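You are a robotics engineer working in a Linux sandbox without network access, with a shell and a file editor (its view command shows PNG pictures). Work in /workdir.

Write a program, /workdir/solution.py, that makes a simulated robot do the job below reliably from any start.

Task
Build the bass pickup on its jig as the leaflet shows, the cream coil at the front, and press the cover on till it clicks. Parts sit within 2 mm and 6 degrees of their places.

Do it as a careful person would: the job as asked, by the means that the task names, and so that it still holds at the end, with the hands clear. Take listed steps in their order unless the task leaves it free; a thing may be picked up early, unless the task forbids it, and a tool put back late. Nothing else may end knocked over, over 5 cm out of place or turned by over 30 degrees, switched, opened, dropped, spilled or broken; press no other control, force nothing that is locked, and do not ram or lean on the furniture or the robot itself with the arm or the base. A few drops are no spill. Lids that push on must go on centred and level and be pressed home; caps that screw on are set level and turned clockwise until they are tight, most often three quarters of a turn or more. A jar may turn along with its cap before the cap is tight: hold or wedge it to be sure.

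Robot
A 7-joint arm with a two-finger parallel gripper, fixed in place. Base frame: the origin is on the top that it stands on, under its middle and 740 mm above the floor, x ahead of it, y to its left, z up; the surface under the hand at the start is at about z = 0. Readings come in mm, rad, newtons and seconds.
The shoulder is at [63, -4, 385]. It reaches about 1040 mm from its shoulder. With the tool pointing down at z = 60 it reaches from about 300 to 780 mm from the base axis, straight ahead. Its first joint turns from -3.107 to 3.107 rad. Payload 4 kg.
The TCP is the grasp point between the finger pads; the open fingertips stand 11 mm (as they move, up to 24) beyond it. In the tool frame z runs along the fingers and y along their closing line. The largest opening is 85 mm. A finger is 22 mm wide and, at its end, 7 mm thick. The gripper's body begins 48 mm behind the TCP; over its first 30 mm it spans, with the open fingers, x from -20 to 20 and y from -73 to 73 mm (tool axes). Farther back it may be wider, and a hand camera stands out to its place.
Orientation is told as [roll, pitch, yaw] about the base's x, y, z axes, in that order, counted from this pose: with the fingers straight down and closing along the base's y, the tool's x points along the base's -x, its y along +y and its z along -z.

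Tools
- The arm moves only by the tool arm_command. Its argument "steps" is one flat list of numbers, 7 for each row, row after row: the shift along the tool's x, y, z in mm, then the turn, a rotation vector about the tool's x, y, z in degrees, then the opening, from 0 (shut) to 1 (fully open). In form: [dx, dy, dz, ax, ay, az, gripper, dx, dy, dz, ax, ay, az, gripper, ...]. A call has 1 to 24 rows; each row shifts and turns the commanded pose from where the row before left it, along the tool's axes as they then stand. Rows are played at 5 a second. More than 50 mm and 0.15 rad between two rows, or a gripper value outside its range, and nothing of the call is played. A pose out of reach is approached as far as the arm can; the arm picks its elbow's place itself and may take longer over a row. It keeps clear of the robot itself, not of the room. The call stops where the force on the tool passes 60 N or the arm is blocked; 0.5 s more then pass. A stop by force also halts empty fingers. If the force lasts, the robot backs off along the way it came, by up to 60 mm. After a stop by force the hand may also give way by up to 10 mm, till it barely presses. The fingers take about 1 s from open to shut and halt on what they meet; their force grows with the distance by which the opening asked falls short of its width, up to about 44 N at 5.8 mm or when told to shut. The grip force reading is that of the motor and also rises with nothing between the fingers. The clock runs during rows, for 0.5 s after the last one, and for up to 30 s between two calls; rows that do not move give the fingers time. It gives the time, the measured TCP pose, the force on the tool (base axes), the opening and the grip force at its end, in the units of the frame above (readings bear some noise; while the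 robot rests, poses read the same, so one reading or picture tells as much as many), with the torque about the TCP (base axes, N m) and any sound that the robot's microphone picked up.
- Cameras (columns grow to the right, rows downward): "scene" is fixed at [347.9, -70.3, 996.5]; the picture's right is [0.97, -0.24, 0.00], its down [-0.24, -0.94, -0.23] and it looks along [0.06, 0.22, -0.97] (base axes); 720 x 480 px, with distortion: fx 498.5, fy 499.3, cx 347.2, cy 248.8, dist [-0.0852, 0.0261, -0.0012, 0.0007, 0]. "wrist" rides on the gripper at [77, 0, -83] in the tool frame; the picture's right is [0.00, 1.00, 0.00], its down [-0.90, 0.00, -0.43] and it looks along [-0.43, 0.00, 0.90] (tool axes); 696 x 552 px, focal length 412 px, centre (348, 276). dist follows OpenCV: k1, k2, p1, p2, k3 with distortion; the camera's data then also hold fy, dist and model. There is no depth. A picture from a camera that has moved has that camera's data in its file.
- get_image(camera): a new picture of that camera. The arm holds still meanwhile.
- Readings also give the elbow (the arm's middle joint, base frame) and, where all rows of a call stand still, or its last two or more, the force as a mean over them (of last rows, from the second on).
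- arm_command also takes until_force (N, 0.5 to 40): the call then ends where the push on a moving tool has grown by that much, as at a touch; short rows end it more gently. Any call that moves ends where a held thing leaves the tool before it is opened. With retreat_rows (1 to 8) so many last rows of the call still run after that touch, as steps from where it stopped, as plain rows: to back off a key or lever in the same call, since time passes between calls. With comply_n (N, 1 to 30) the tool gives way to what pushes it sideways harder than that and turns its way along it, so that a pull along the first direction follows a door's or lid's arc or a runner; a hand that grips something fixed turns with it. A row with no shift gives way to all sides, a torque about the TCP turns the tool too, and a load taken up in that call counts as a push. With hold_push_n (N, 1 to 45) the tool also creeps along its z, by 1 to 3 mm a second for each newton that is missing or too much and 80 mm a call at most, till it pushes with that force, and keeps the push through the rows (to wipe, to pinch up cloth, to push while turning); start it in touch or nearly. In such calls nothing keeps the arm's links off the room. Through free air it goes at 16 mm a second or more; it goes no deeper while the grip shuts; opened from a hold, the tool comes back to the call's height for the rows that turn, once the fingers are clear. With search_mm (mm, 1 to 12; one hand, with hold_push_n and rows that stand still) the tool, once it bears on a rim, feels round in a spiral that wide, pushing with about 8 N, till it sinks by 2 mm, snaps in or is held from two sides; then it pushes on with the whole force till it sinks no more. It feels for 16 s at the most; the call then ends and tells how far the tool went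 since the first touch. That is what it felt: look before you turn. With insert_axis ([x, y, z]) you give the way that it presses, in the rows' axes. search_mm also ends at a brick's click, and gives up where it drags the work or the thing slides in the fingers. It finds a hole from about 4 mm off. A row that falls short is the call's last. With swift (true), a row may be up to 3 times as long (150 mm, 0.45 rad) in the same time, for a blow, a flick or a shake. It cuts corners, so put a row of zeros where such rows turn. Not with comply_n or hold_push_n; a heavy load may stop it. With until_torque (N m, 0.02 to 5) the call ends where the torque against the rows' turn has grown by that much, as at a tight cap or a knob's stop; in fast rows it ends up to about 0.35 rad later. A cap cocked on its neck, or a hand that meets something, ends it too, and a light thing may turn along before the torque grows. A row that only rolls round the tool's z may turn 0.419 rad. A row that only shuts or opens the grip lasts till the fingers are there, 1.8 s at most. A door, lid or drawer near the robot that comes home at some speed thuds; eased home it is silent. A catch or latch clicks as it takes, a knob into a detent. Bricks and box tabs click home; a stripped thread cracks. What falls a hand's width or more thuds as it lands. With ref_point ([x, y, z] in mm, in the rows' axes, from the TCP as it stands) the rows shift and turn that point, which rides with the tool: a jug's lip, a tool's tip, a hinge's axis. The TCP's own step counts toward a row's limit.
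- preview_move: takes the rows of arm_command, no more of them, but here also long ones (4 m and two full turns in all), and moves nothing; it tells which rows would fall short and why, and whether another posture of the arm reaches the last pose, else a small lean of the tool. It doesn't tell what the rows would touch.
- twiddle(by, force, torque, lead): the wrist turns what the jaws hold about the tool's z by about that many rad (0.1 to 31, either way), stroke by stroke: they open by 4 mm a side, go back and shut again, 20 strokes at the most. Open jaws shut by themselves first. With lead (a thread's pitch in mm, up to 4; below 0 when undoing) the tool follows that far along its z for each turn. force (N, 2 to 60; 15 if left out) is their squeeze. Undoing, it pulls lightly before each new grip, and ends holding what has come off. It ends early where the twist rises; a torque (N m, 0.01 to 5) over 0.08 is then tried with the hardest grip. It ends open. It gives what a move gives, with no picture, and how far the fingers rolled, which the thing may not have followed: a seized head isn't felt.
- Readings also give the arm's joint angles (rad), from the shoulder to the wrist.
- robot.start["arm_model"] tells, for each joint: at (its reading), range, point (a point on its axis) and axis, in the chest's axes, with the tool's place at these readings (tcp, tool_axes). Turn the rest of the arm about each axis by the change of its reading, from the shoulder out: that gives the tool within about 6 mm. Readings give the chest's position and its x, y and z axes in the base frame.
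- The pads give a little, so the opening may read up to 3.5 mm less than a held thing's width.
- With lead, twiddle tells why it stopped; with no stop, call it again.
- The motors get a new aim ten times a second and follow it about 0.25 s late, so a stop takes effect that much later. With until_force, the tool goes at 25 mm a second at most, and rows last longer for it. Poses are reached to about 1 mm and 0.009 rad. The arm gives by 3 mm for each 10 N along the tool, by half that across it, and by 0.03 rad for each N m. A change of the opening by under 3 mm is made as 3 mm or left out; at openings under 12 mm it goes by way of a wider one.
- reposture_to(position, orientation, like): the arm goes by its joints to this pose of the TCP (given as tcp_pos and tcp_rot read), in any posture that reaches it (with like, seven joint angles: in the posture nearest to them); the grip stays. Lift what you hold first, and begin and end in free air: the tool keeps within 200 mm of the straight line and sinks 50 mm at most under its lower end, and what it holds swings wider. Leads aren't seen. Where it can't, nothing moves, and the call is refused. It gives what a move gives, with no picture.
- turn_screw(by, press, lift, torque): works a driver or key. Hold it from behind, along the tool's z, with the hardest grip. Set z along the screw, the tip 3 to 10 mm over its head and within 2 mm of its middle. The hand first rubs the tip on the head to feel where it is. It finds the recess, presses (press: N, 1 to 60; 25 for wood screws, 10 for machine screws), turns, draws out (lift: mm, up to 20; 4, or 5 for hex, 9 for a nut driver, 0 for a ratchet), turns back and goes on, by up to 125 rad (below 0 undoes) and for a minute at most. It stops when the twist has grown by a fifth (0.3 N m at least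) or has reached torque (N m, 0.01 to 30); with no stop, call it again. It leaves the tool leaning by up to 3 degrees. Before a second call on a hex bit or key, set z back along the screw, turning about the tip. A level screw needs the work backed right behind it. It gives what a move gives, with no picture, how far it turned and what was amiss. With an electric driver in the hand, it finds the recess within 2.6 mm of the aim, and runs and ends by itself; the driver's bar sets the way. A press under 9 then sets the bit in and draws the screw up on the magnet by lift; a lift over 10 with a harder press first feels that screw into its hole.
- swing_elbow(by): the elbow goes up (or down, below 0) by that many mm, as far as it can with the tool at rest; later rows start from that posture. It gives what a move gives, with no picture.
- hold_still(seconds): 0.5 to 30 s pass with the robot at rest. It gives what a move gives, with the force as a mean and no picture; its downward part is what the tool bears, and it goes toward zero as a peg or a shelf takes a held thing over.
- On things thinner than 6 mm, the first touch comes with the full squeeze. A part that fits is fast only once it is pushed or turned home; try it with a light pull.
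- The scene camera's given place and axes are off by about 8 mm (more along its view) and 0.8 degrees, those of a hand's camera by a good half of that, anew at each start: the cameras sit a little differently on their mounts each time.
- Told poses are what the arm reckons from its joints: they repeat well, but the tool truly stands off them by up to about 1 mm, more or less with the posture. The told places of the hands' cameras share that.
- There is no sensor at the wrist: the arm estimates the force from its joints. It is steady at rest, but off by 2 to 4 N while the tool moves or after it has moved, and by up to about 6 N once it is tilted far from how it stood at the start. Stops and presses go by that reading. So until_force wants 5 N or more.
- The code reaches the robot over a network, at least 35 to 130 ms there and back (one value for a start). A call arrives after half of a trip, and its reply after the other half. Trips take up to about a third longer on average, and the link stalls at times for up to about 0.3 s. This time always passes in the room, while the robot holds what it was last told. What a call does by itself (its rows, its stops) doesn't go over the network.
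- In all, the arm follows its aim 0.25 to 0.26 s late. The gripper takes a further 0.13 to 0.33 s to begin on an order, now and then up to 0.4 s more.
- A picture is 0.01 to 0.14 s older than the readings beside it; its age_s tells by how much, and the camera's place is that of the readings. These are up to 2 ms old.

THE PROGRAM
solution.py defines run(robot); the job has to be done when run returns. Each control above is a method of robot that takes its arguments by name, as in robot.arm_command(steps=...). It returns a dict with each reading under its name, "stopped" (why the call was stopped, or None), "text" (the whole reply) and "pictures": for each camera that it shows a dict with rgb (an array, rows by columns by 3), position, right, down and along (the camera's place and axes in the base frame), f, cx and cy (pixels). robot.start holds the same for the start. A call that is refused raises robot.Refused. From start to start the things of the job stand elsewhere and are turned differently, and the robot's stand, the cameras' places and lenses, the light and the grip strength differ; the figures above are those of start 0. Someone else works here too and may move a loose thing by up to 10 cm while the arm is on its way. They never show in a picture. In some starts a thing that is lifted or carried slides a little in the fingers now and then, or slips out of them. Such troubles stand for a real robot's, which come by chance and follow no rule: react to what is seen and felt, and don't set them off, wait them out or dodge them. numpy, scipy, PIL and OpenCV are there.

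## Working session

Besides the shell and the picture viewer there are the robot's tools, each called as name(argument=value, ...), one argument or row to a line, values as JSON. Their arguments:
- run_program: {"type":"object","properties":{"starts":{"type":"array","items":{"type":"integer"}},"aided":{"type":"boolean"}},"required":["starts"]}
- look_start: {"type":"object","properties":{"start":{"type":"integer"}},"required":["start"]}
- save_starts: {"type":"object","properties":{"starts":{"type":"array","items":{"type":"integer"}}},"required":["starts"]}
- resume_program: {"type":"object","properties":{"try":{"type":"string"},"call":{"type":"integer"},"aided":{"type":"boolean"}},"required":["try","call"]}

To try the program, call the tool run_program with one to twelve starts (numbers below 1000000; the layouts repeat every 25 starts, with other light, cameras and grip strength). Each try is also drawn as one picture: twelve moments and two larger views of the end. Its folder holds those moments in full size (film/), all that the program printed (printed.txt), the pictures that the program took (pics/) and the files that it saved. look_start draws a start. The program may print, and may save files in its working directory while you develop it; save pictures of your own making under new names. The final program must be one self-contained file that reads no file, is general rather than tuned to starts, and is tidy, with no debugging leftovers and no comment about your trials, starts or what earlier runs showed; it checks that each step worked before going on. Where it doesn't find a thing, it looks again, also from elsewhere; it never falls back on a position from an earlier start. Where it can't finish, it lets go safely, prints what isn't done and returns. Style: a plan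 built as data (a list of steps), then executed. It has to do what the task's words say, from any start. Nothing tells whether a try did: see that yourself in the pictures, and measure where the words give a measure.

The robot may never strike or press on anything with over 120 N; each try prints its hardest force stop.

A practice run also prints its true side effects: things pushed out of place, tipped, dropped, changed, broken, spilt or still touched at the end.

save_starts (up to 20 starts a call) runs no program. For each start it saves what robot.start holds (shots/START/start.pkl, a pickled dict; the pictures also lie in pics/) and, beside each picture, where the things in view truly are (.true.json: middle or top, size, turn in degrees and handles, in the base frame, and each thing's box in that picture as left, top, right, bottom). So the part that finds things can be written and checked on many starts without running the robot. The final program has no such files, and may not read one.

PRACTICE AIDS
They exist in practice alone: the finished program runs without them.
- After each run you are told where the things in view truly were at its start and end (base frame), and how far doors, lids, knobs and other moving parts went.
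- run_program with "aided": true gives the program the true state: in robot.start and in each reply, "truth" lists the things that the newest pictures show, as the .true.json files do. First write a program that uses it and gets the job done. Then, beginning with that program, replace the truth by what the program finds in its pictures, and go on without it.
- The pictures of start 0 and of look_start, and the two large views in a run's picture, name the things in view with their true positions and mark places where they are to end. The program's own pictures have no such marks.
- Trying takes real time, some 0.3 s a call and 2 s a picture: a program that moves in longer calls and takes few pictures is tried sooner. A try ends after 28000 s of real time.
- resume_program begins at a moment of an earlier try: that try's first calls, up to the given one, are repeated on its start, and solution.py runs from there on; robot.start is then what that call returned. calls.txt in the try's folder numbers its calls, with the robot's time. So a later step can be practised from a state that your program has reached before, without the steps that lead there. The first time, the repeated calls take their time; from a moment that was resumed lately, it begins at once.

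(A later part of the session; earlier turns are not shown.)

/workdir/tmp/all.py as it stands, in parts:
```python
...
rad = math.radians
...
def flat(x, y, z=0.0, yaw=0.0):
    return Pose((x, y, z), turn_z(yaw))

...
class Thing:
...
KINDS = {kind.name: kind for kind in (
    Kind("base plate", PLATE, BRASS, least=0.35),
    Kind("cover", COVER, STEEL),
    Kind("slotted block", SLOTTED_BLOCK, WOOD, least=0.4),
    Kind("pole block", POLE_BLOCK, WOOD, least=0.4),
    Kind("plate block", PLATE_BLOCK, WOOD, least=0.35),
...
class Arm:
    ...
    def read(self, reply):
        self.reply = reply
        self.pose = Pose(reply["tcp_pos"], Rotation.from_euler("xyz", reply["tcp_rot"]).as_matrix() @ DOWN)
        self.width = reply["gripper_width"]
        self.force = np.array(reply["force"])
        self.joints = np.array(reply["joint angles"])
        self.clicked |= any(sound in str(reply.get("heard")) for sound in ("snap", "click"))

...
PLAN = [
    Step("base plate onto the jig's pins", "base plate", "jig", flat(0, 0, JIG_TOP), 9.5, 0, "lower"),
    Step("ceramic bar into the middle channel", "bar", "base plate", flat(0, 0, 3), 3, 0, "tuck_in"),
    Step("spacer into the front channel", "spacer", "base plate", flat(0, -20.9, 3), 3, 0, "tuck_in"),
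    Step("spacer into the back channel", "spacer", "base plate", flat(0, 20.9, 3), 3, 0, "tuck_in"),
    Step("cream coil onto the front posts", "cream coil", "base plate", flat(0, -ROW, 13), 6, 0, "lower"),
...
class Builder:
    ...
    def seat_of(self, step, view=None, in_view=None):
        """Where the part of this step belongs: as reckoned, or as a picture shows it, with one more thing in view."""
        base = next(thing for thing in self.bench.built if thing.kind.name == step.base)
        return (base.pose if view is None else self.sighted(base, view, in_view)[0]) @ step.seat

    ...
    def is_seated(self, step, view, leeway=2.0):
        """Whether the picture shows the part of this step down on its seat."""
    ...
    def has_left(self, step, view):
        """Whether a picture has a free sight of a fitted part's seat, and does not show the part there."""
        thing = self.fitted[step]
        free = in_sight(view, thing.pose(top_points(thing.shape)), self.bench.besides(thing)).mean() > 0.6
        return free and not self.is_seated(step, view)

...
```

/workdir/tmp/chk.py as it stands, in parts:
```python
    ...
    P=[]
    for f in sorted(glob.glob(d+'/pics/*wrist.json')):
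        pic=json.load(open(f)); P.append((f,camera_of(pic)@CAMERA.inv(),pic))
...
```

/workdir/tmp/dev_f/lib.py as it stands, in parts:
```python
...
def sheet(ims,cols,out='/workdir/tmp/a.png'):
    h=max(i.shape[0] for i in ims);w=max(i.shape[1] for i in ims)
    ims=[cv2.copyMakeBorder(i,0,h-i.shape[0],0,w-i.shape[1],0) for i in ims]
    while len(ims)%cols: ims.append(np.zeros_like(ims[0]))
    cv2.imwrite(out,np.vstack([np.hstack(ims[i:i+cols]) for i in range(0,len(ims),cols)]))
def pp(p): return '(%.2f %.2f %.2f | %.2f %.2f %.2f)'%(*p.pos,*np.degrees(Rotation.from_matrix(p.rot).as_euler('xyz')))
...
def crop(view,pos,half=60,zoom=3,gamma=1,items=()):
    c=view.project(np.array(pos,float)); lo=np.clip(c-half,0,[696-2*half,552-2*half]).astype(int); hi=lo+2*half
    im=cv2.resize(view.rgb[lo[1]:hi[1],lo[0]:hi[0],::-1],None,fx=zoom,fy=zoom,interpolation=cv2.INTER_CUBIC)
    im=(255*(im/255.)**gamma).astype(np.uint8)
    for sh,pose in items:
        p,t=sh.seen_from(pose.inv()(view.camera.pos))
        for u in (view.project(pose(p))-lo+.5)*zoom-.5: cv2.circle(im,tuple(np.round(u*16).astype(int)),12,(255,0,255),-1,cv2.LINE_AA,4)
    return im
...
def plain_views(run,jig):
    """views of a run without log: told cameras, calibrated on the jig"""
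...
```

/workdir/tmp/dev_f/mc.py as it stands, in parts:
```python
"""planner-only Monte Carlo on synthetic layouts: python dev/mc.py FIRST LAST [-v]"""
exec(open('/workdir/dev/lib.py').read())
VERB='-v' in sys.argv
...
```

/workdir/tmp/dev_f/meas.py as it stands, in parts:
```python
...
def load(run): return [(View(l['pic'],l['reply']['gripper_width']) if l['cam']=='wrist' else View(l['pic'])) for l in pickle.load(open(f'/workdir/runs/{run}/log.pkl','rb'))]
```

View /workdir/tmp/a.png

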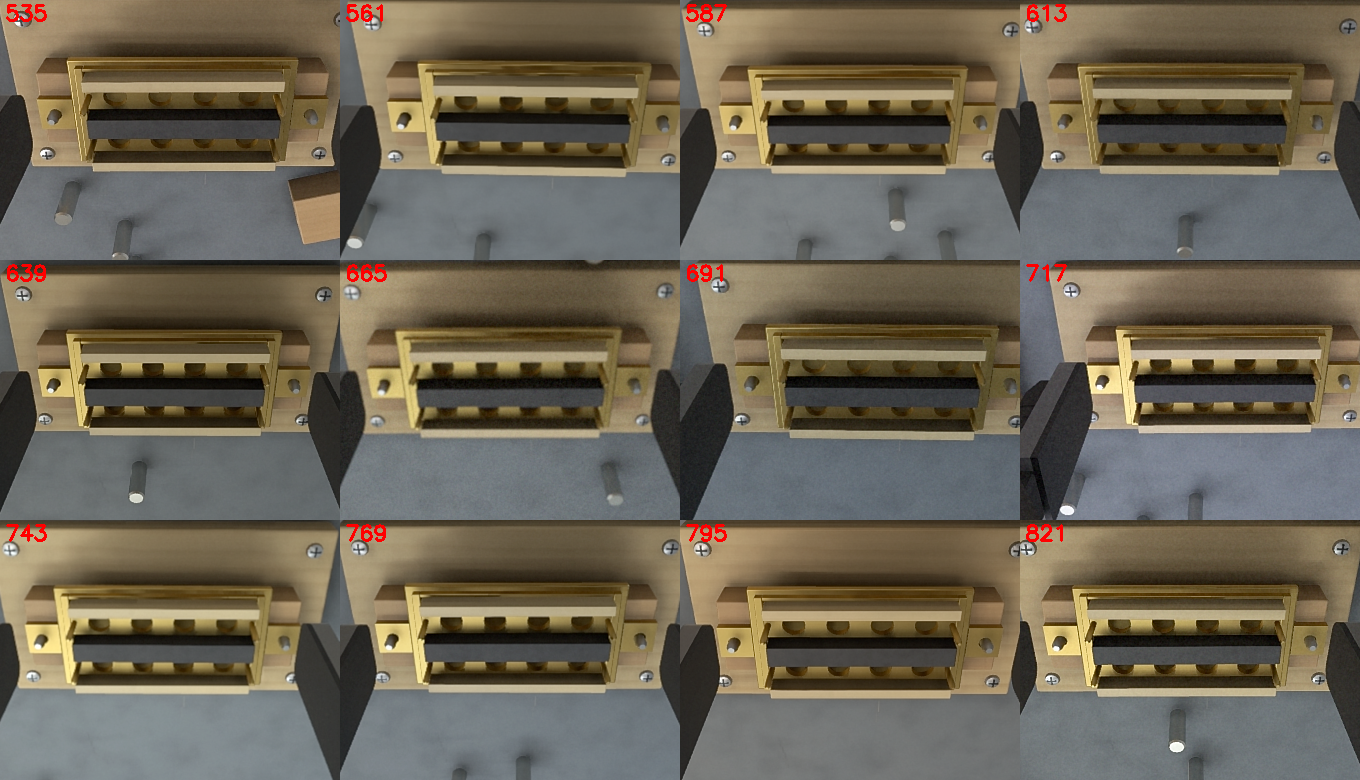

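View /workdir/runs/069_start795/film.png

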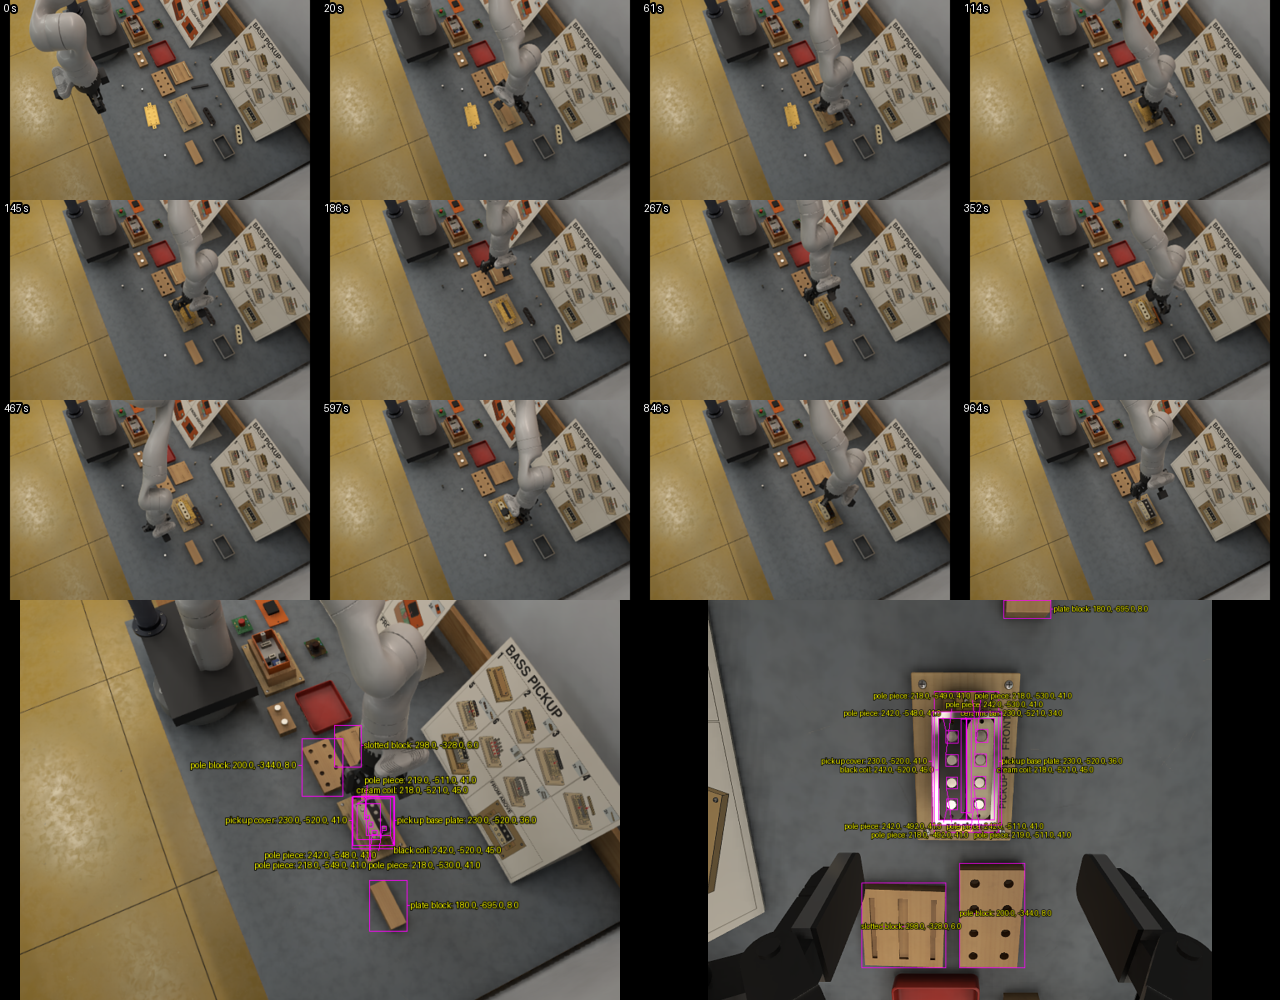

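```bash
cd /workdir && cat > tmp/v4.py <<'E'
exec(open('/workdir/dev/lib.py').read())
d=glob.glob(f'runs/{sys.argv[1]}')[0]; c=np.array(eval(sys.argv[2])); ks=eval(sys.argv[3])
F=sorted(glob.glob(d+'/pics/*wrist.json'))
ims=[]
for k in ks:
    f=F[k]; pic=json.load(open(f)); pic['rgb']=cv2.imread(f[:-4]+'png')[...,::-1].copy()
    im=cv2.resize(pic['rgb'][...,::-1],(340,270),interpolation=cv2.INTER_AREA)
    cv2.putText(im,f'{k} {f.split("/")[-1][:4]}',(5,20),0,.6,(0,0,255),2); ims.append(im)
sheet(ims,4)
E
python - <<'E'
s='oooohhhhhooooooooooooghWghWgooooghWghWghWgooooWWooooWWWooooWWggggooooggghWooooooooooooooooghWghWghWghWghWghWghWghWghWgh'
print([(k,c) for k,c in enumerate(s) if k>26 and k<96 and c!='o'])
E
python tmp/v4.py 069_start795 "(230,-520)" "[27,40,41,46,47,52,54,59,61,62,63,64,69,70,71,72,73,90,91,92]"; grep -n -i -E "left|thud|slid|slip" runs/069_start795/calls.txt | cut -c1-200 | head
```

```text
[(27, 'g'), (32, 'g'), (33, 'h'), (34, 'W'), (35, 'g'), (36, 'h'), (37, 'W'), (38, 'g'), (39, 'h'), (40, 'W'), (41, 'g'), (46, 'W'), (47, 'W'), (52, 'W'), (53, 'W'), (54, 'W'), (59, 'W'), (60, 'W'), (61, 'g'), (62, 'g'), (63, 'g'), (64, 'g'), (69, 'g'), (70, 'g'), (71, 'g'), (72, 'h'), (73, 'W'), (90, 'g'), (91, 'h'), (92, 'W'), (93, 'g'), (94, 'h'), (95, 'W')]
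```

View /workdir/tmp/a.png

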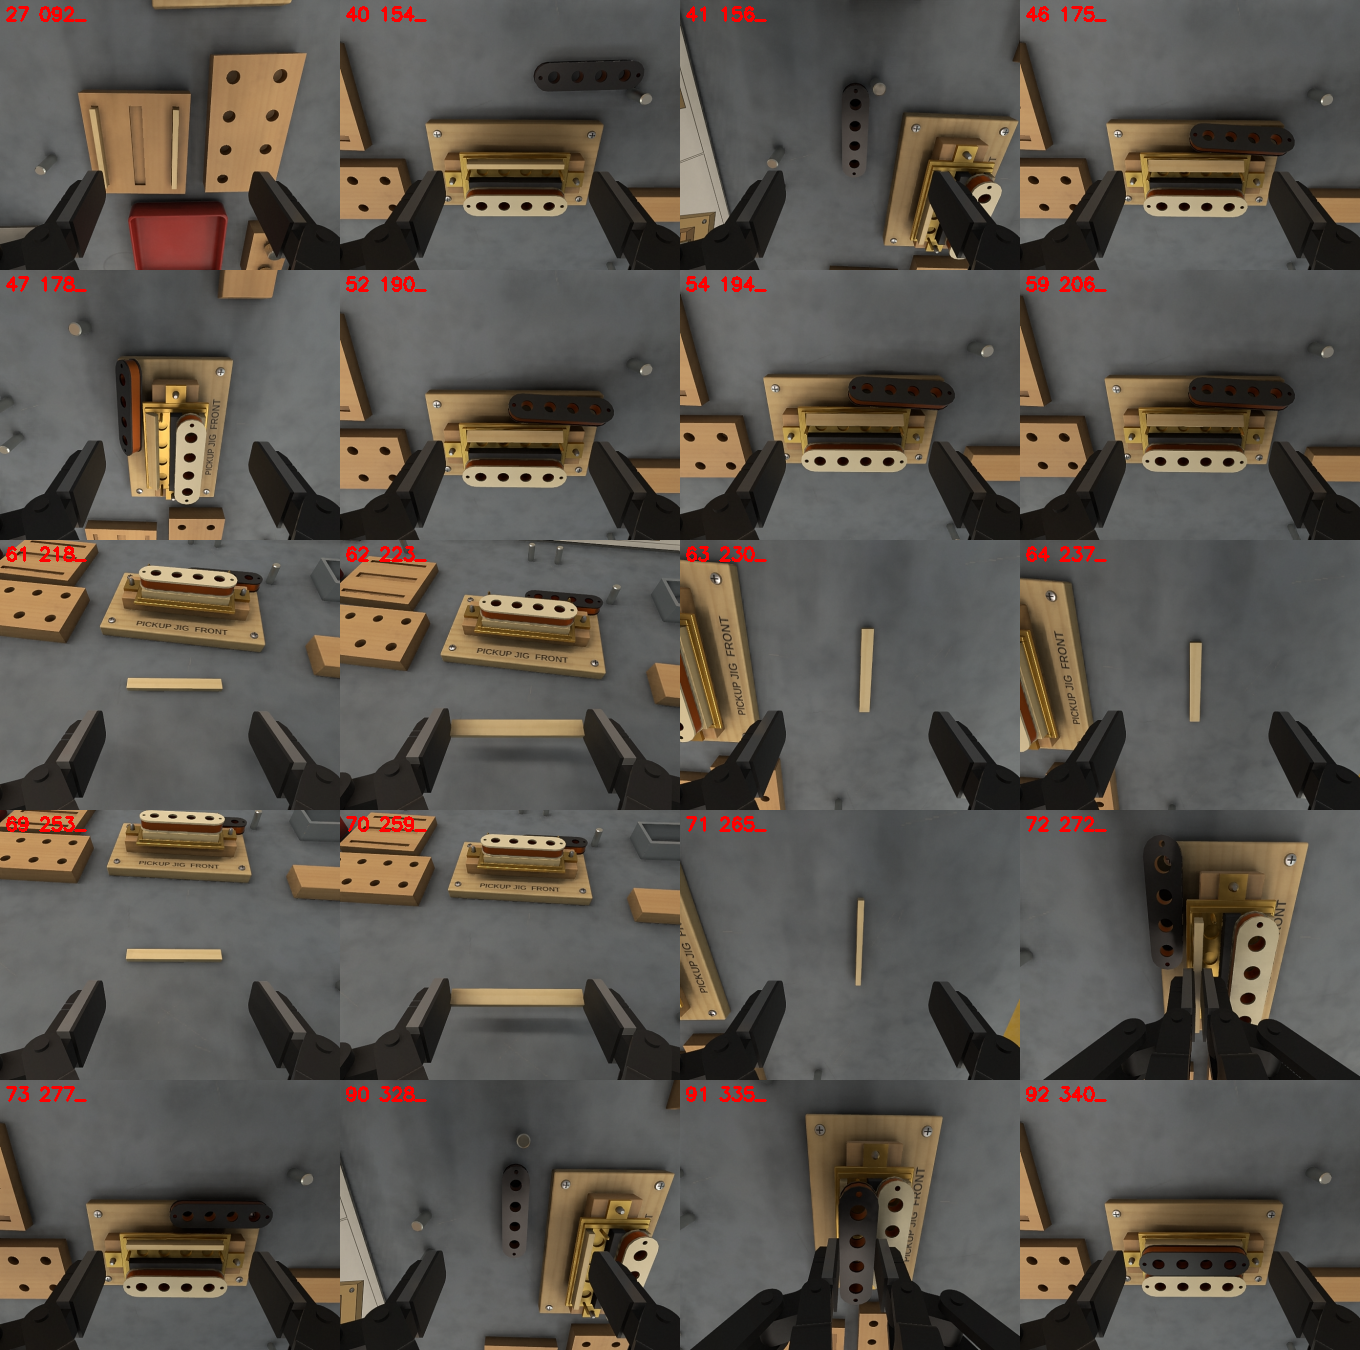

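```bash
cd /workdir && cat > tmp/v5.py <<'E'
exec(open('/workdir/dev/lib.py').read())
V,b=plain_views('069_start795',flat(230,-520,0,rad(-90)))
ks=sorted(V); print(pp(b.bench.jig))
jig=b.bench.built[0].pose
for s in PLAN[:5]:
    b.fitted[s]=Thing(KINDS[s.part],b.seat_of(s)); b.bench.built.append(b.fitted[s])
_t=trace
def trace(*a):
    if 'seated' in a[0]: print(*a)
ims=[]
for k in (37,40,46,47,52,53,54,59,60,73):
    v=V[ks[k]]
    print(k,ks[k],pp(v.tool), [bool(b.is_seated(s,v)) for s in PLAN[3:4]], [bool(b.has_left(s,v)) for s in PLAN[1:4]] if 0 else '')
    im=crop(v,jig((0,10,35)),half=140,zoom=1.6,gamma=.8); cv2.putText(im,str(k),(5,20),0,.7,(0,0,255),2); ims.append(im)
sheet(ims[1:],3)
E
python tmp/v5.py; sed -n '150,222p' runs/069_start795/calls.txt | cut -c1-110
```

```text
cal (229.47 -519.53 1.02 | 0.01 -0.06 -90.00) 0.8752596834291246
(229.47 -519.53 1.02 | 0.00 0.00 -90.00)
  seated (0.47 0.02 -0.28 | 0.05 0.27 -0.05) 0.94 [0.48 0.06 0.47]
37 139 (269.33 -519.88 95.45 | -179.92 0.26 -0.37) [True] 
  seated (0.36 0.16 -0.01 | 0.05 0.09 0.09) 0.89 [0.37 0.23 0.08]
40 154 (269.78 -518.98 95.40 | 179.76 0.15 0.03) [True] 
  seated (-0.32 -0.01 2.55 | 0.02 -0.22 -0.02) 0.63 [0.32 0.02 2.71]
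46 175 (269.82 -518.96 95.16 | -179.96 0.19 0.16) [False] 
  seated (0.27 0.51 4.40 | -0.07 3.72 0.20) 0.56 [0.37 0.65 7.03]
47 178 (229.54 -560.47 95.04 | -179.97 -0.05 -89.99) [False] 
  seated (-0.47 0.01 2.66 | 0.03 -0.16 0.07) 0.64 [0.47 0.06 2.78]
52 190 (270.11 -519.93 94.67 | -179.87 0.20 0.01) [False] 
  seated (0.26 0.56 4.43 | -0.08 3.83 0.22) 0.58 [0.36 0.72 7.14]
53 192 (230.21 -559.84 94.98 | -179.91 -0.17 -90.06) [False] 
  seated (-0.39 -0.08 2.84 | 0.09 1.04 0.03) 0.50 [0.4  0.1  3.58]
54 194 (255.93 -519.76 98.56 | 179.72 0.12 0.19) [False] 
  seated (-0.47 0.01 2.70 | 0.03 2.04 -0.10) 0.51 [0.5  0.08 4.14]
59 206 (257.08 -520.22 99.21 | -179.77 0.15 -0.03) [False] 
  seated (0.04 -0.10 -0.80 | 0.21 0.14 -0.00) 0.54 [0.04 0.11 0.9 ]
60 211 (257.88 -520.08 102.41 | 179.90 0.08 -0.05) [False] 
  seated (-0.19 -0.12 -0.27 | 0.03 -0.16 -0.01) 0.88 [0.19 0.13 0.38]
73 277 (270.01 -519.05 94.97 | -179.95 0.20 0.02) [True] 
150 318.7 s arm_command
151 318.8 s get_image
152 320.5 s arm_command
153 320.6 s get_image
154 322.4 s arm_command
155 322.4 s get_image
156 324.2 s arm_command
157 324.3 s get_image
158 351.5 s arm_command
159 351.6 s get_image
160 355.1 s arm_command
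161 355.2 s get_image
162 359.0 s arm_command
163 359.0 s get_image
164 360.4 s arm_command
165 363.2 s arm_command
166 363.2 s get_image
167 365.0 s arm_command
168 365.1 s get_image
169 366.8 s arm_command
170 366.9 s get_image
171 368.6 s arm_command
172 368.7 s get_image
173 394.7 s arm_command
174 394.7 s get_image
175 396.8 s arm_command
176 398.9 s arm_command
177 400.8 s arm_command
178 402.9 s arm_command
179 403.0 s get_image
180 409.8 s arm_command
181 412.3 s arm_command
182 415.4 s arm_command
183 418.6 s arm_command
184 421.0 s swing_elbow
185 421.1 s get_image
186 423.5 s arm_command
187 425.6 s arm_command
188 427.7 s arm_command
189 429.8 s arm_command
190 429.9 s get_image
191 436.0 s arm_command
192 437.3 s arm_command
193 440.0 s arm_command
194 442.8 s arm_command
195 446.7 s arm_command
196 446.7 s get_image
197 450.1 s arm_command
198 452.2 s arm_command
199 453.8 s arm_command
200 455.7 s arm_command
201 458.3 s arm_command
202 460.0 s arm_command
203 460.0 s get_image
204 463.5 s arm_command
205 465.6 s arm_command
206 467.2 s arm_command
207 469.1 s arm_command
208 471.5 s arm_command
209 473.2 s arm_command
210 473.2 s get_image
211 475.2 s arm_command
212 475.3 s get_image
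213 477.1 s arm_command
214 477.1 s get_image
215 478.9 s arm_command
216 478.9 s get_image
217 490.4 s arm_command
218 490.5 s get_image
219 492.9 s arm_command
220 495.0 s arm_command
221 496.9 s arm_command
222 499.0 s arm_command
```

View /workdir/tmp/a.png

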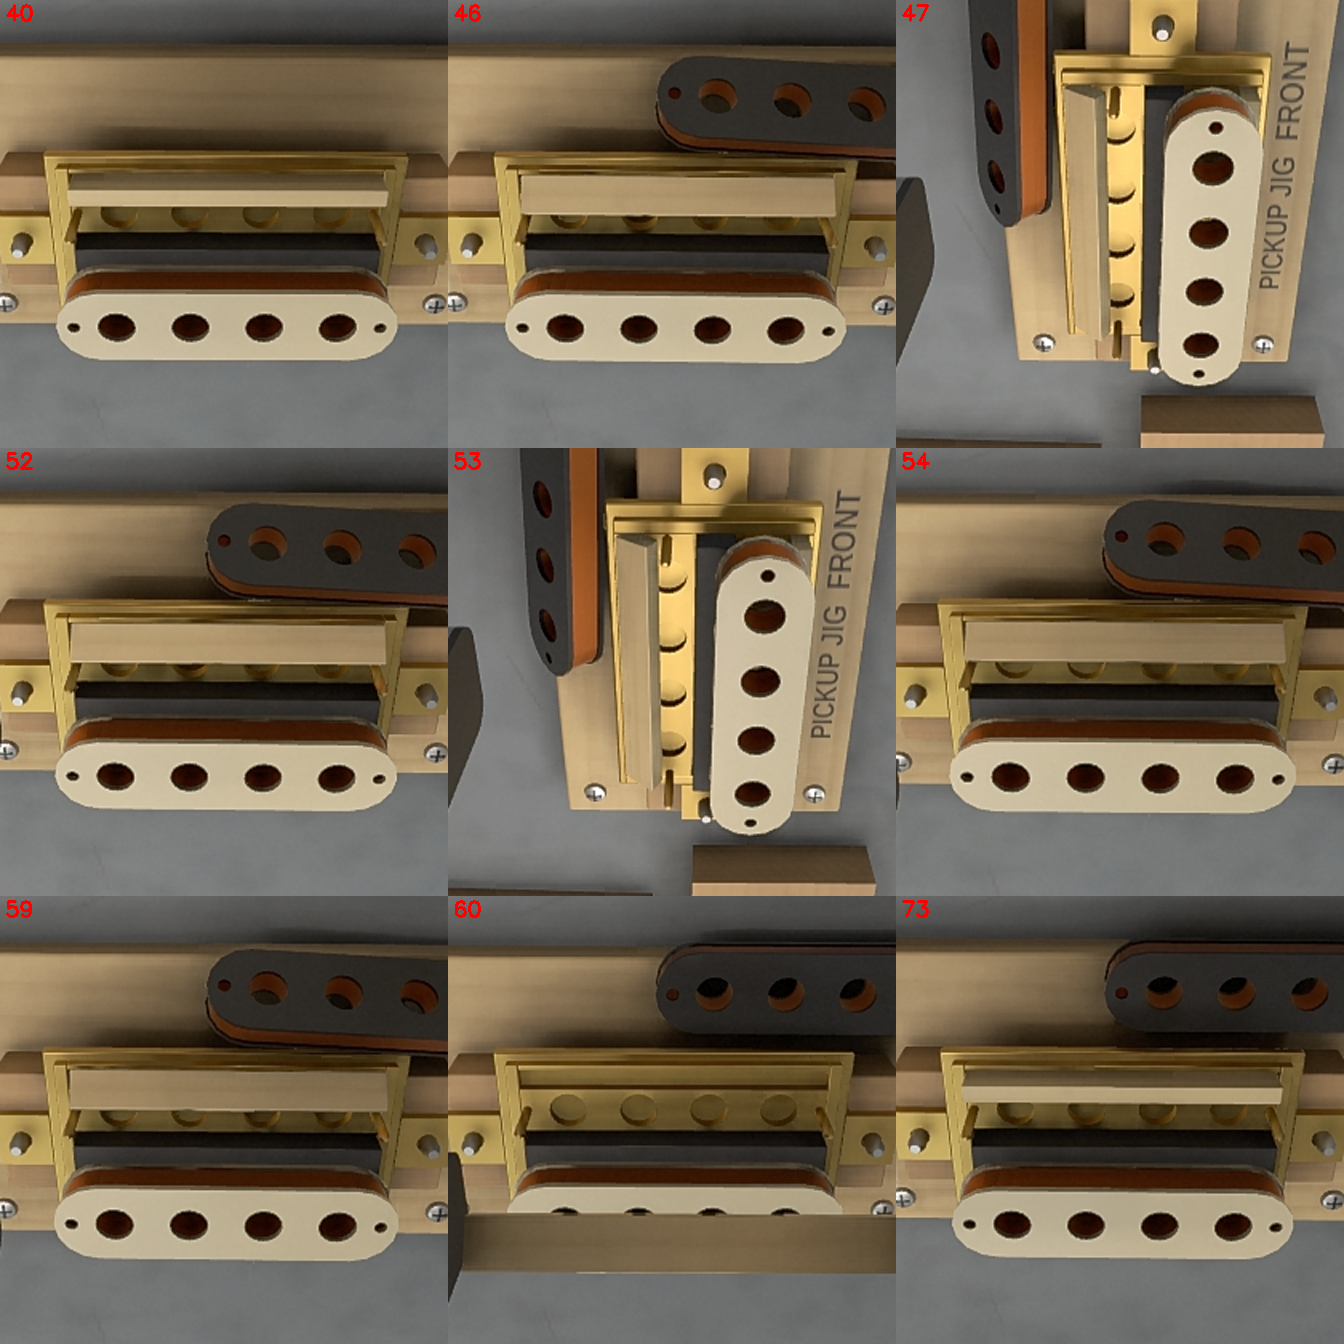

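```bash
cd /workdir && cat > tmp/v4.py <<'E'
exec(open('/workdir/dev/lib.py').read())
ims=[]
for run,ks in eval(sys.argv[1]):
    d=glob.glob(f'runs/069_start{run}')[0]
    F=sorted(glob.glob(d+'/pics/*wrist.json'))
    for k in ks:
        f=F[k]; im=cv2.resize(cv2.imread(f[:-4]+'png'),(280,222),interpolation=cv2.INTER_AREA)
        cv2.putText(im,f'{run}:{k} c{f.split("/")[-1][:3]}',(5,18),0,.55,(0,0,255),2); ims.append(im)
sheet(ims,5)
E
python tmp/v4.py "[(561,[30,31,35]),(795,[27,32]),(613,[36,37,42,43,45]),(639,[38,39,44,45,46]),(665,[24,29,32,37,39]),(665,[62,67]),(743,[60,65]),(743,[26]),(743,[27,28,33]),(769,[35,40])]"; ls runs/069_start561/pics | sed -n '1,6p'; head -3 runs/069_start561/calls.txt
```

```text
000_scene.json
000_scene.png
000_wrist.json
000_wrist.png
001_scene.json
001_scene.png
1 0.1 s get_image
2 8.1 s arm_command
3 10.1 s arm_command
```

View /workdir/tmp/a.png

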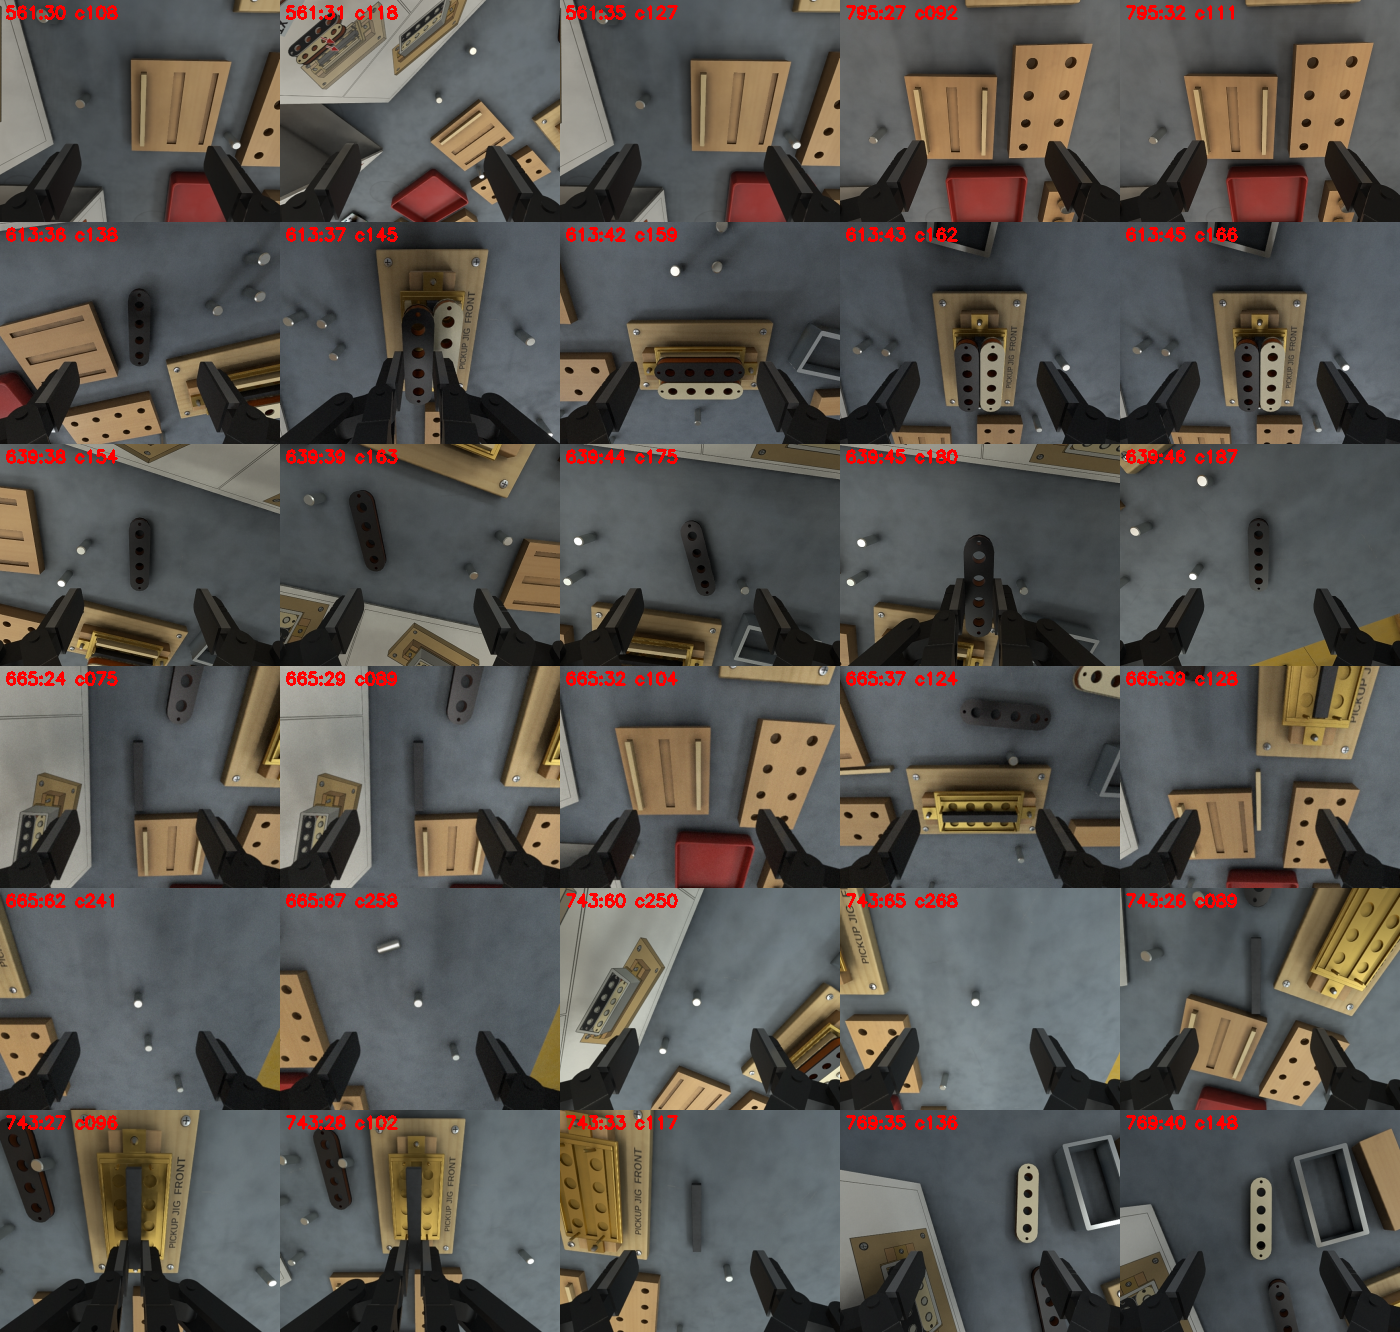

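```bash
cd /workdir && cmp solution.py tmp/final_f.py && sed -n '789,1023p' solution.py
```

```text
# ---------------------------------------------------------------- moving the arm

class Setback(Exception):
    """A move or a check went wrong; the step starts over, after a look round the place if one is given."""

    def __init__(self, reason, place=None):
        super().__init__(reason)
        self.place = place


def rows_along(curve, step=42.0):
    """Cuts a curve of poses, given for 0 to 1, into rows that the arm accepts."""
    count = 1
    while True:
        poses = [curve(k / count) for k in range(count + 1)]
        moves = [a.inv() @ b for a, b in zip(poses, poses[1:])]
        excess = max(max(np.linalg.norm(move.pos) / step, np.linalg.norm(rotvec(move.rot)) / 0.14) for move in moves)
        if excess <= 1.0001:
            return poses[1:]
        count = math.ceil(count * excess)


def line(start, goal, step=42.0):
    change = np.r_[goal.pos - start.pos, rotvec(goal.rot @ start.rot.T)]
    return rows_along(lambda share: start.nudged(change * share), step)


def through(poses, step):
    return [pose for start, goal in zip(poses, poses[1:]) for pose in line(start, goal, step)]


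def sweep(start, goal, last_joint, bow):
    """A path that never winds a joint past its end: straight for bow 0, round the first joint for bow 1."""
    first, last = polar(start), polar(goal)
    first[5] = last_joint - math.pi + wrap(first[5] - last_joint + math.pi)

    def curve(share):
        values = first + (last - first) * share
        pos = bow * from_polar(*values).pos + (1 - bow) * (start.pos + (goal.pos - start.pos) * share)
        return from_polar(*polar(Pose(pos, DOWN))[:3], *values[3:])
    return rows_along(curve)


class Arm:
    def __init__(self, robot):
        self.robot = robot
        self.opening = FULL_OPENING
        self.clicked = False
        self.read(robot.start)
        self.aim, self.lately = self.pose, self.pose.pos
        self.mount = self.pose.inv() @ camera_of(robot.start["pictures"]["wrist"])

    def read(self, reply):
        self.reply = reply
        self.pose = Pose(reply["tcp_pos"], Rotation.from_euler("xyz", reply["tcp_rot"]).as_matrix() @ DOWN)
        self.width = reply["gripper_width"]
        self.force = np.array(reply["force"])
        self.joints = np.array(reply["joint angles"])
        self.clicked |= any(sound in str(reply.get("heard")) for sound in ("snap", "click"))

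    def play(self, path, **options):
        """Sends a path as rows, and tells whether the arm got to its end. A number in it sets the opening.

        `lately` keeps the place a few rows back, since a loss is noticed only that much later.
        """
        for first in range(0, len(path), 24):
            steps, trail = [], [self.aim.pos]
            for item in path[first:first + 24]:
                pose = item if isinstance(item, Pose) else self.aim
                self.opening = self.opening if pose is item else min(item, FULL_OPENING)
                move = self.aim.inv() @ pose
                steps += [*move.pos, *np.degrees(rotvec(move.rot)), self.opening / FULL_OPENING]
                self.aim = pose
                trail.append(pose.pos)
            self.read(self.robot.arm_command(steps=[float(value) for value in steps], **options))
            self.lately = trail[max(0, np.linalg.norm(np.array(trail) - self.pose.pos, axis=1).argmin() - 3)]
            if self.reply["stopped"] or np.linalg.norm(self.pose.pos - self.aim.pos) > 25:
                turned = np.abs(np.reshape(steps, (-1, 7))[:, 3:6]).max() > 0.5
                self.aim = Pose(self.pose.pos, self.pose.rot if turned else self.aim.rot)
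                self.opening = min(self.width, FULL_OPENING) if self.opening else 0.0
                return False
        return True

    def move(self, path):
        if not self.play(path):
            raise Setback("the arm was stopped on its way")

    def glide(self, path):
        """Moves through free air, and draws the aim toward where the arm has come to rest."""
        self.move(path + path[-1:])
        shift, twist = self.pose.pos - self.aim.pos, rotvec(self.pose.rot @ self.aim.rot.T)
        self.aim = self.aim.nudged(np.r_[0.7 * shift, 0.5 * twist])

    def feel(self, path, force):
        """Follows a straight path till the tool touches something."""
        start, way = self.aim, unit(path[-1].pos - self.aim.pos)
        if not self.play(path, until_force=force):
            self.aim = start.shifted(way * ((self.pose.pos - start.pos) @ way))

    def relaxed(self):
        """The aim at which the tool stays where it is and presses on nothing."""
        return Pose(self.pose.pos, self.aim.rot)

    def raise_elbow(self):
        """Brings the elbow back up where it has drifted sideways."""
        upright = posture(self.pose)
        sag = 0 if upright is None else SHOULDER_HEIGHT + UPPER_ARM * math.cos(upright[1]) - self.reply["elbow"][2]
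        if sag > 25:
            self.read(self.robot.swing_elbow(by=float(sag)))
            self.aim = self.pose

    def unflip(self):
        """Brings a wrist that has flipped over back to its usual posture, if there is a way; for free air only."""
        with contextlib.suppress(self.robot.Refused):
            self.read(self.robot.reposture_to(position=self.reply["tcp_pos"], orientation=self.reply["tcp_rot"],
                                              like=posture(self.pose).tolist()))
        self.aim = self.pose

    def look(self):
        reply = self.robot.get_image(camera="wrist")
        return View(reply["pictures"]["wrist"], self.pose, self.mount, self.width)


# ---------------------------------------------------------------- the bench

LEAFLET_TOP, LEAFLET_SLOPE, LEAFLET_HALF, LEAFLET_DEPTH = 270.0, rad(55), 210.0, 90.0
STATION_LEFT, STATION_RIGHT, NEIGHBOUR_LEAFLET = -300.0, 400.0, 172.0
OVER_ALL, OVERHANG = 305.0, 31.0
GAZE = np.array([-math.sin(rad(18)), 0.0, math.cos(rad(18))])


class Bench:
    """What is known of the room: the jig (y points away from its front), the leaflet behind it, and the things."""

    def __init__(self):
        self.jig = None
        self.leaflet = None
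        self.leaflet_half = np.inf
        self.hue = None
        self.fixed = []
        self.loose = []
        self.built = []

    @property
    def things(self):
        return self.fixed + self.built + self.loose

    def besides(self, thing):
        return [other for other in self.things if other is not thing]

    def on_work(self, thing):
        return (np.abs(self.jig.inv()(thing.pose.pos) - (0, 0, 50)) < (70, 35, 28)).all()

    def way_out(self, thing):
        """The shift that draws a thing out from under the plate, where that overhangs the jig's block."""
        u, v, z = self.jig.inv()(thing.pose(skin_of(thing.shape.boxes, 3.0))).T
        under = v[(np.abs(u) < 52) & (np.abs(v) < OVERHANG) & (z < JIG_TOP - 6)]
        if len(self.built) < 2 or not len(under):
            return np.zeros(3)
        return self.jig.rot @ (0, math.copysign(OVERHANG - np.abs(under).min(), under.mean()), 0.5)

    def on_station(self, points, margin=0.0):
        """Which points lie in this station's free room: before the sloping leaflets and short of the bench's end."""
        points = np.atleast_2d(points)
        u, v, z = self.jig.inv()(points).T
        slope = np.where(z < LEAFLET_TOP, np.maximum(z, 0) / math.tan(LEAFLET_SLOPE), np.inf) - margin
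        aside, behind, _ = self.leaflet.inv()(points).T
        beside = np.abs(aside) > self.leaflet_half + margin
        return (behind < slope + LEAFLET_DEPTH * beside) & (u < STATION_RIGHT - margin) \
            & ((u > STATION_LEFT + margin) | (v < NEIGHBOUR_LEAFLET + slope))

    def centre_leaflet(self, views):
        """Finds the leaflet's ends, as the stretch over which the pictures show its foot against the table."""
        aside = np.arange(-400.0, 400.0, 4.0)
        paper, table = (self.leaflet(np.outer(aside, (1, 0, 0)) + offset) for offset in ((0, 5, 7), (0, -8, 0)))
        votes = count = 0
        for view in views:
            contrast = np.subtract(*view.tints_at(np.array([paper, table]))) * (2, 2, 1)
            seen = view.shows(paper) & view.shows(table)
            votes, count = votes + seen * np.clip(np.linalg.norm(contrast, axis=1) - 0.15, -0.1, 0.1), count + seen
        stretch = ndimage.uniform_filter1d(votes / np.maximum(count, 1), round(LEAFLET_HALF / 2), mode="constant")
        self.leaflet, self.leaflet_half = self.leaflet @ flat(aside[np.argmax(stretch)], 0), LEAFLET_HALF + 12
        sheet = Shape([np.zeros((0, 9))], [block(self.leaflet_half, 160, 0.5)])
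        middle = self.leaflet @ Pose(rot=turn([LEAFLET_SLOPE, 0, 0])) @ flat(0, 162)
        self.fixed = [Thing(Kind("leaflet", sheet, None), middle)]

    def hits(self, points, margin, ignored=None):
        """The things that come within a margin of the points."""
        low = points[points[:, 2] < 70]
        return [thing for thing in self.besides(ignored)
                if len(low) and np.abs(low - thing.pose.pos).max(1).min() < 110
                and inside(thing.shape.boxes, thing.pose.inv()(low), margin).any()]

    def passes(self, tool, opening, floor):
        """Whether the arm reaches the pose with its hand above a floor and clear of the room."""
        if posture(tool) is None:
            return False
        hand = tool(hand_skin(round(opening)))
        points = np.vstack([hand, tool(corners_of(finger_boxes(opening)[[0, 4]]).reshape(-1, 3))])
        if self.leaflet is None:
            return points[:, 2].min() > LEAFLET_TOP and not inside(STAND_BOXES, points, 8).any()
        return hand[:, 2].min() > floor and self.on_station(points, 4).all() \
            and not inside(STAND_BOXES, points, 6).any()

    def allows(self, tool, opening, floor=10.0):
        """The same for a pose to work at, where the last joint must also be well short of its end."""
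        return winding(tool) < 2.3 and self.passes(tool, opening, floor)

    def viewpoint(self, target, distance, twist=-math.pi, lean=0.0):
        """A tool pose from which the wrist camera sees the target, as near as can be to this twist and outward lean."""
        options = [(abs(more_lean) + 0.25 * abs(more_twist) + 0.1 * farther, more_lean, more_twist, farther)
                   for more_lean in range(-48, 61, 12) for more_twist in range(-120, 121, 30)
                   for farther in (0, 40, 90)]
        for _, more_lean, more_twist, farther in sorted(options):
            rot = from_polar(azimuth(target), 1, 0, 0, -lean - rad(more_lean), twist + rad(more_twist)).rot
            tool = Pose(target - rot @ (CAMERA.pos + GAZE * (distance + farther)), rot)
            if tool.pos[2] > 85 and np.linalg.norm(tool.pos[:2] - AXIS) > 200 and self.allows(tool, FULL_OPENING, 70):
                return tool
        return None

    def route(self, start, goal, last_joint, opening, height):
        """Rows from one pose to another: up, across with the TCP at a height or over it, and down.

        From the very edge of its reach the hand draws in, or out, as it rises.
        """
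        outward = turn_z(azimuth(start.pos))[:, 0]
        levels = (height, height + 50, height + 120, max(height, OVER_ALL))
        for pull, level, bow in itertools.product((0, -35, 35, -80), levels, (0.0, 0.5, 1.0)):
            first, last = (pose.raised(max(0.0, level - pose.pos[2])) for pose in (start.shifted(pull * outward), goal))
            rows = sweep(first, last, last_joint, bow)
            if all(self.passes(pose, opening, 56) for pose in [first] * (pull != 0) + rows):
                return line(start, first) + rows + line(last, goal)
        return None
```

```bash
cd /workdir && sed -n '1520,1588p' solution.py; tail -14 solution.py; python -m pyflakes solution.py 2>&1 | head; cat runs/069_*/printed.txt | sort | uniq -c
```

```text
    def measure_held(self):
        """Corrects where the held thing sits in the fingers, and gives the picture."""
        view = self.arm.look()
        pose, score = find_in_hand(self.held, view, self.arm.width)
        if self.arm.width < EMPTY:
            raise Setback(f"the {self.held.kind.name} has left the fingers")
        if score > 0.3:
            self.held.pose = pose
        return view

    def let_go(self, spare):
        arm = self.arm
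        thing = Thing(self.held.kind, arm.pose @ self.held.pose)
        self.held = None
        rest = arm.relaxed()
        arm.move([rest, rest, max(NARROW, self.grasp.width + spare), *line(rest, rest.raised(12), 4.0),
                  *line(rest.raised(12), backed_off(rest.raised(12), 40), 20.0), FULL_OPENING])
        return thing

    def set_aside(self):
        """Puts the held thing down, level, on a free part of the table; failing that, back where it came from."""
        arm, held = self.arm, self.held
        self.measure_held()
        place, tool = free_place(self.bench, held.kind, held.pose, self.grasp.width, arm.pose.pos * (1, 1, 0))
        tool = tool or self.grasp.tool
        self.travel(tool.raised(12))
        if held.shape is COIL_ON_EDGE and place is not None:
            return self.tip_over(place)
        arm.feel(line(arm.aim, arm.aim.raised(-15), 1.5), 5)
        thing = self.let_go(10)
        if place is None:
            self.taken.failed_grasps.append(tool)
            self.bench.loose.append(self.taken)
            raise Setback("no free place on the table")
        thing.pose = flat(*thing.pose.pos[:2], place.pos[2], thing.pose.yaw)
        self.bench.loose.append(thing)
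        return thing

    def tip_over(self, place):
        """Rolls a coil that stands on its edge past its balance, sets that edge down and draws the fingers off."""
        arm, bench = self.arm, self.bench
        tools = [place @ Pose((0, 5.5 * s, 6), turn([-s * rad(42), 0, 0])) @ flat(0, -5.5 * s) @ self.held.pose.inv()
                 for s in SIDES]
        tool = min(tools, key=lambda tool: (not bench.allows(tool, 20), len(bench.hits(tool(hand_skin(20)), 8))))
        arm.glide(line(arm.aim, tool, 4.0))
        arm.feel(line(arm.aim, arm.aim.raised(-10), 1.5), 7)
        self.held = None
        arm.move([20.0, 20.0, *line(arm.aim, backed_off(arm.aim, 40), 5.0)])
        raise Setback("a coil stood on its edge", place.pos)

    def recover(self):
        """Gets the hand free after a setback, and looks round where something is amiss or has slipped out."""
        arm = self.arm
        if self.held is not None:
            place = arm.lately
            arm.play([0.0, 0.0])
            if arm.width < EMPTY:
                self.held, self.amiss = None, place
        start = arm.relaxed()
        clear = start.raised(max(0.0, 110.0 - start.pos[2]))
        arm.move([*line(arm.aim, start), *line(start, clear, 15.0), FULL_OPENING if self.held is None else 0.0])
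        if self.amiss is not None:
            if self.held is not None:
                self.set_aside()
            self.look_round(self.amiss * (1, 1, 0))
            self.amiss = None

    # ---- fitting
    """How much print shows on the strip of the jig's board on one side of its block."""
    points = jig(np.mgrid[30:42:1.0, -48:48:0.7, 11.4:12].reshape(3, 12, -1).T[..., [1, 0, 2]] * (1, side, 1))
    return np.abs(np.diff(view.tints_at(points)[..., 2], axis=0)).mean()


def run(robot):
    builder = Builder(robot)
    if builder.persist(builder.learn_bench):
        for _ in range(3 * len(PLAN)):
            if not builder.steps_left or not builder.persist(builder.do_next_step):
                break
    builder.persist(builder.withdraw)
    left = [step.text for step in builder.steps_left]
    print("Not done: " + "; ".join(left) if left else "The pickup is built.")
python3.13: No module named pyflakes
     12 The pickup is built.
```

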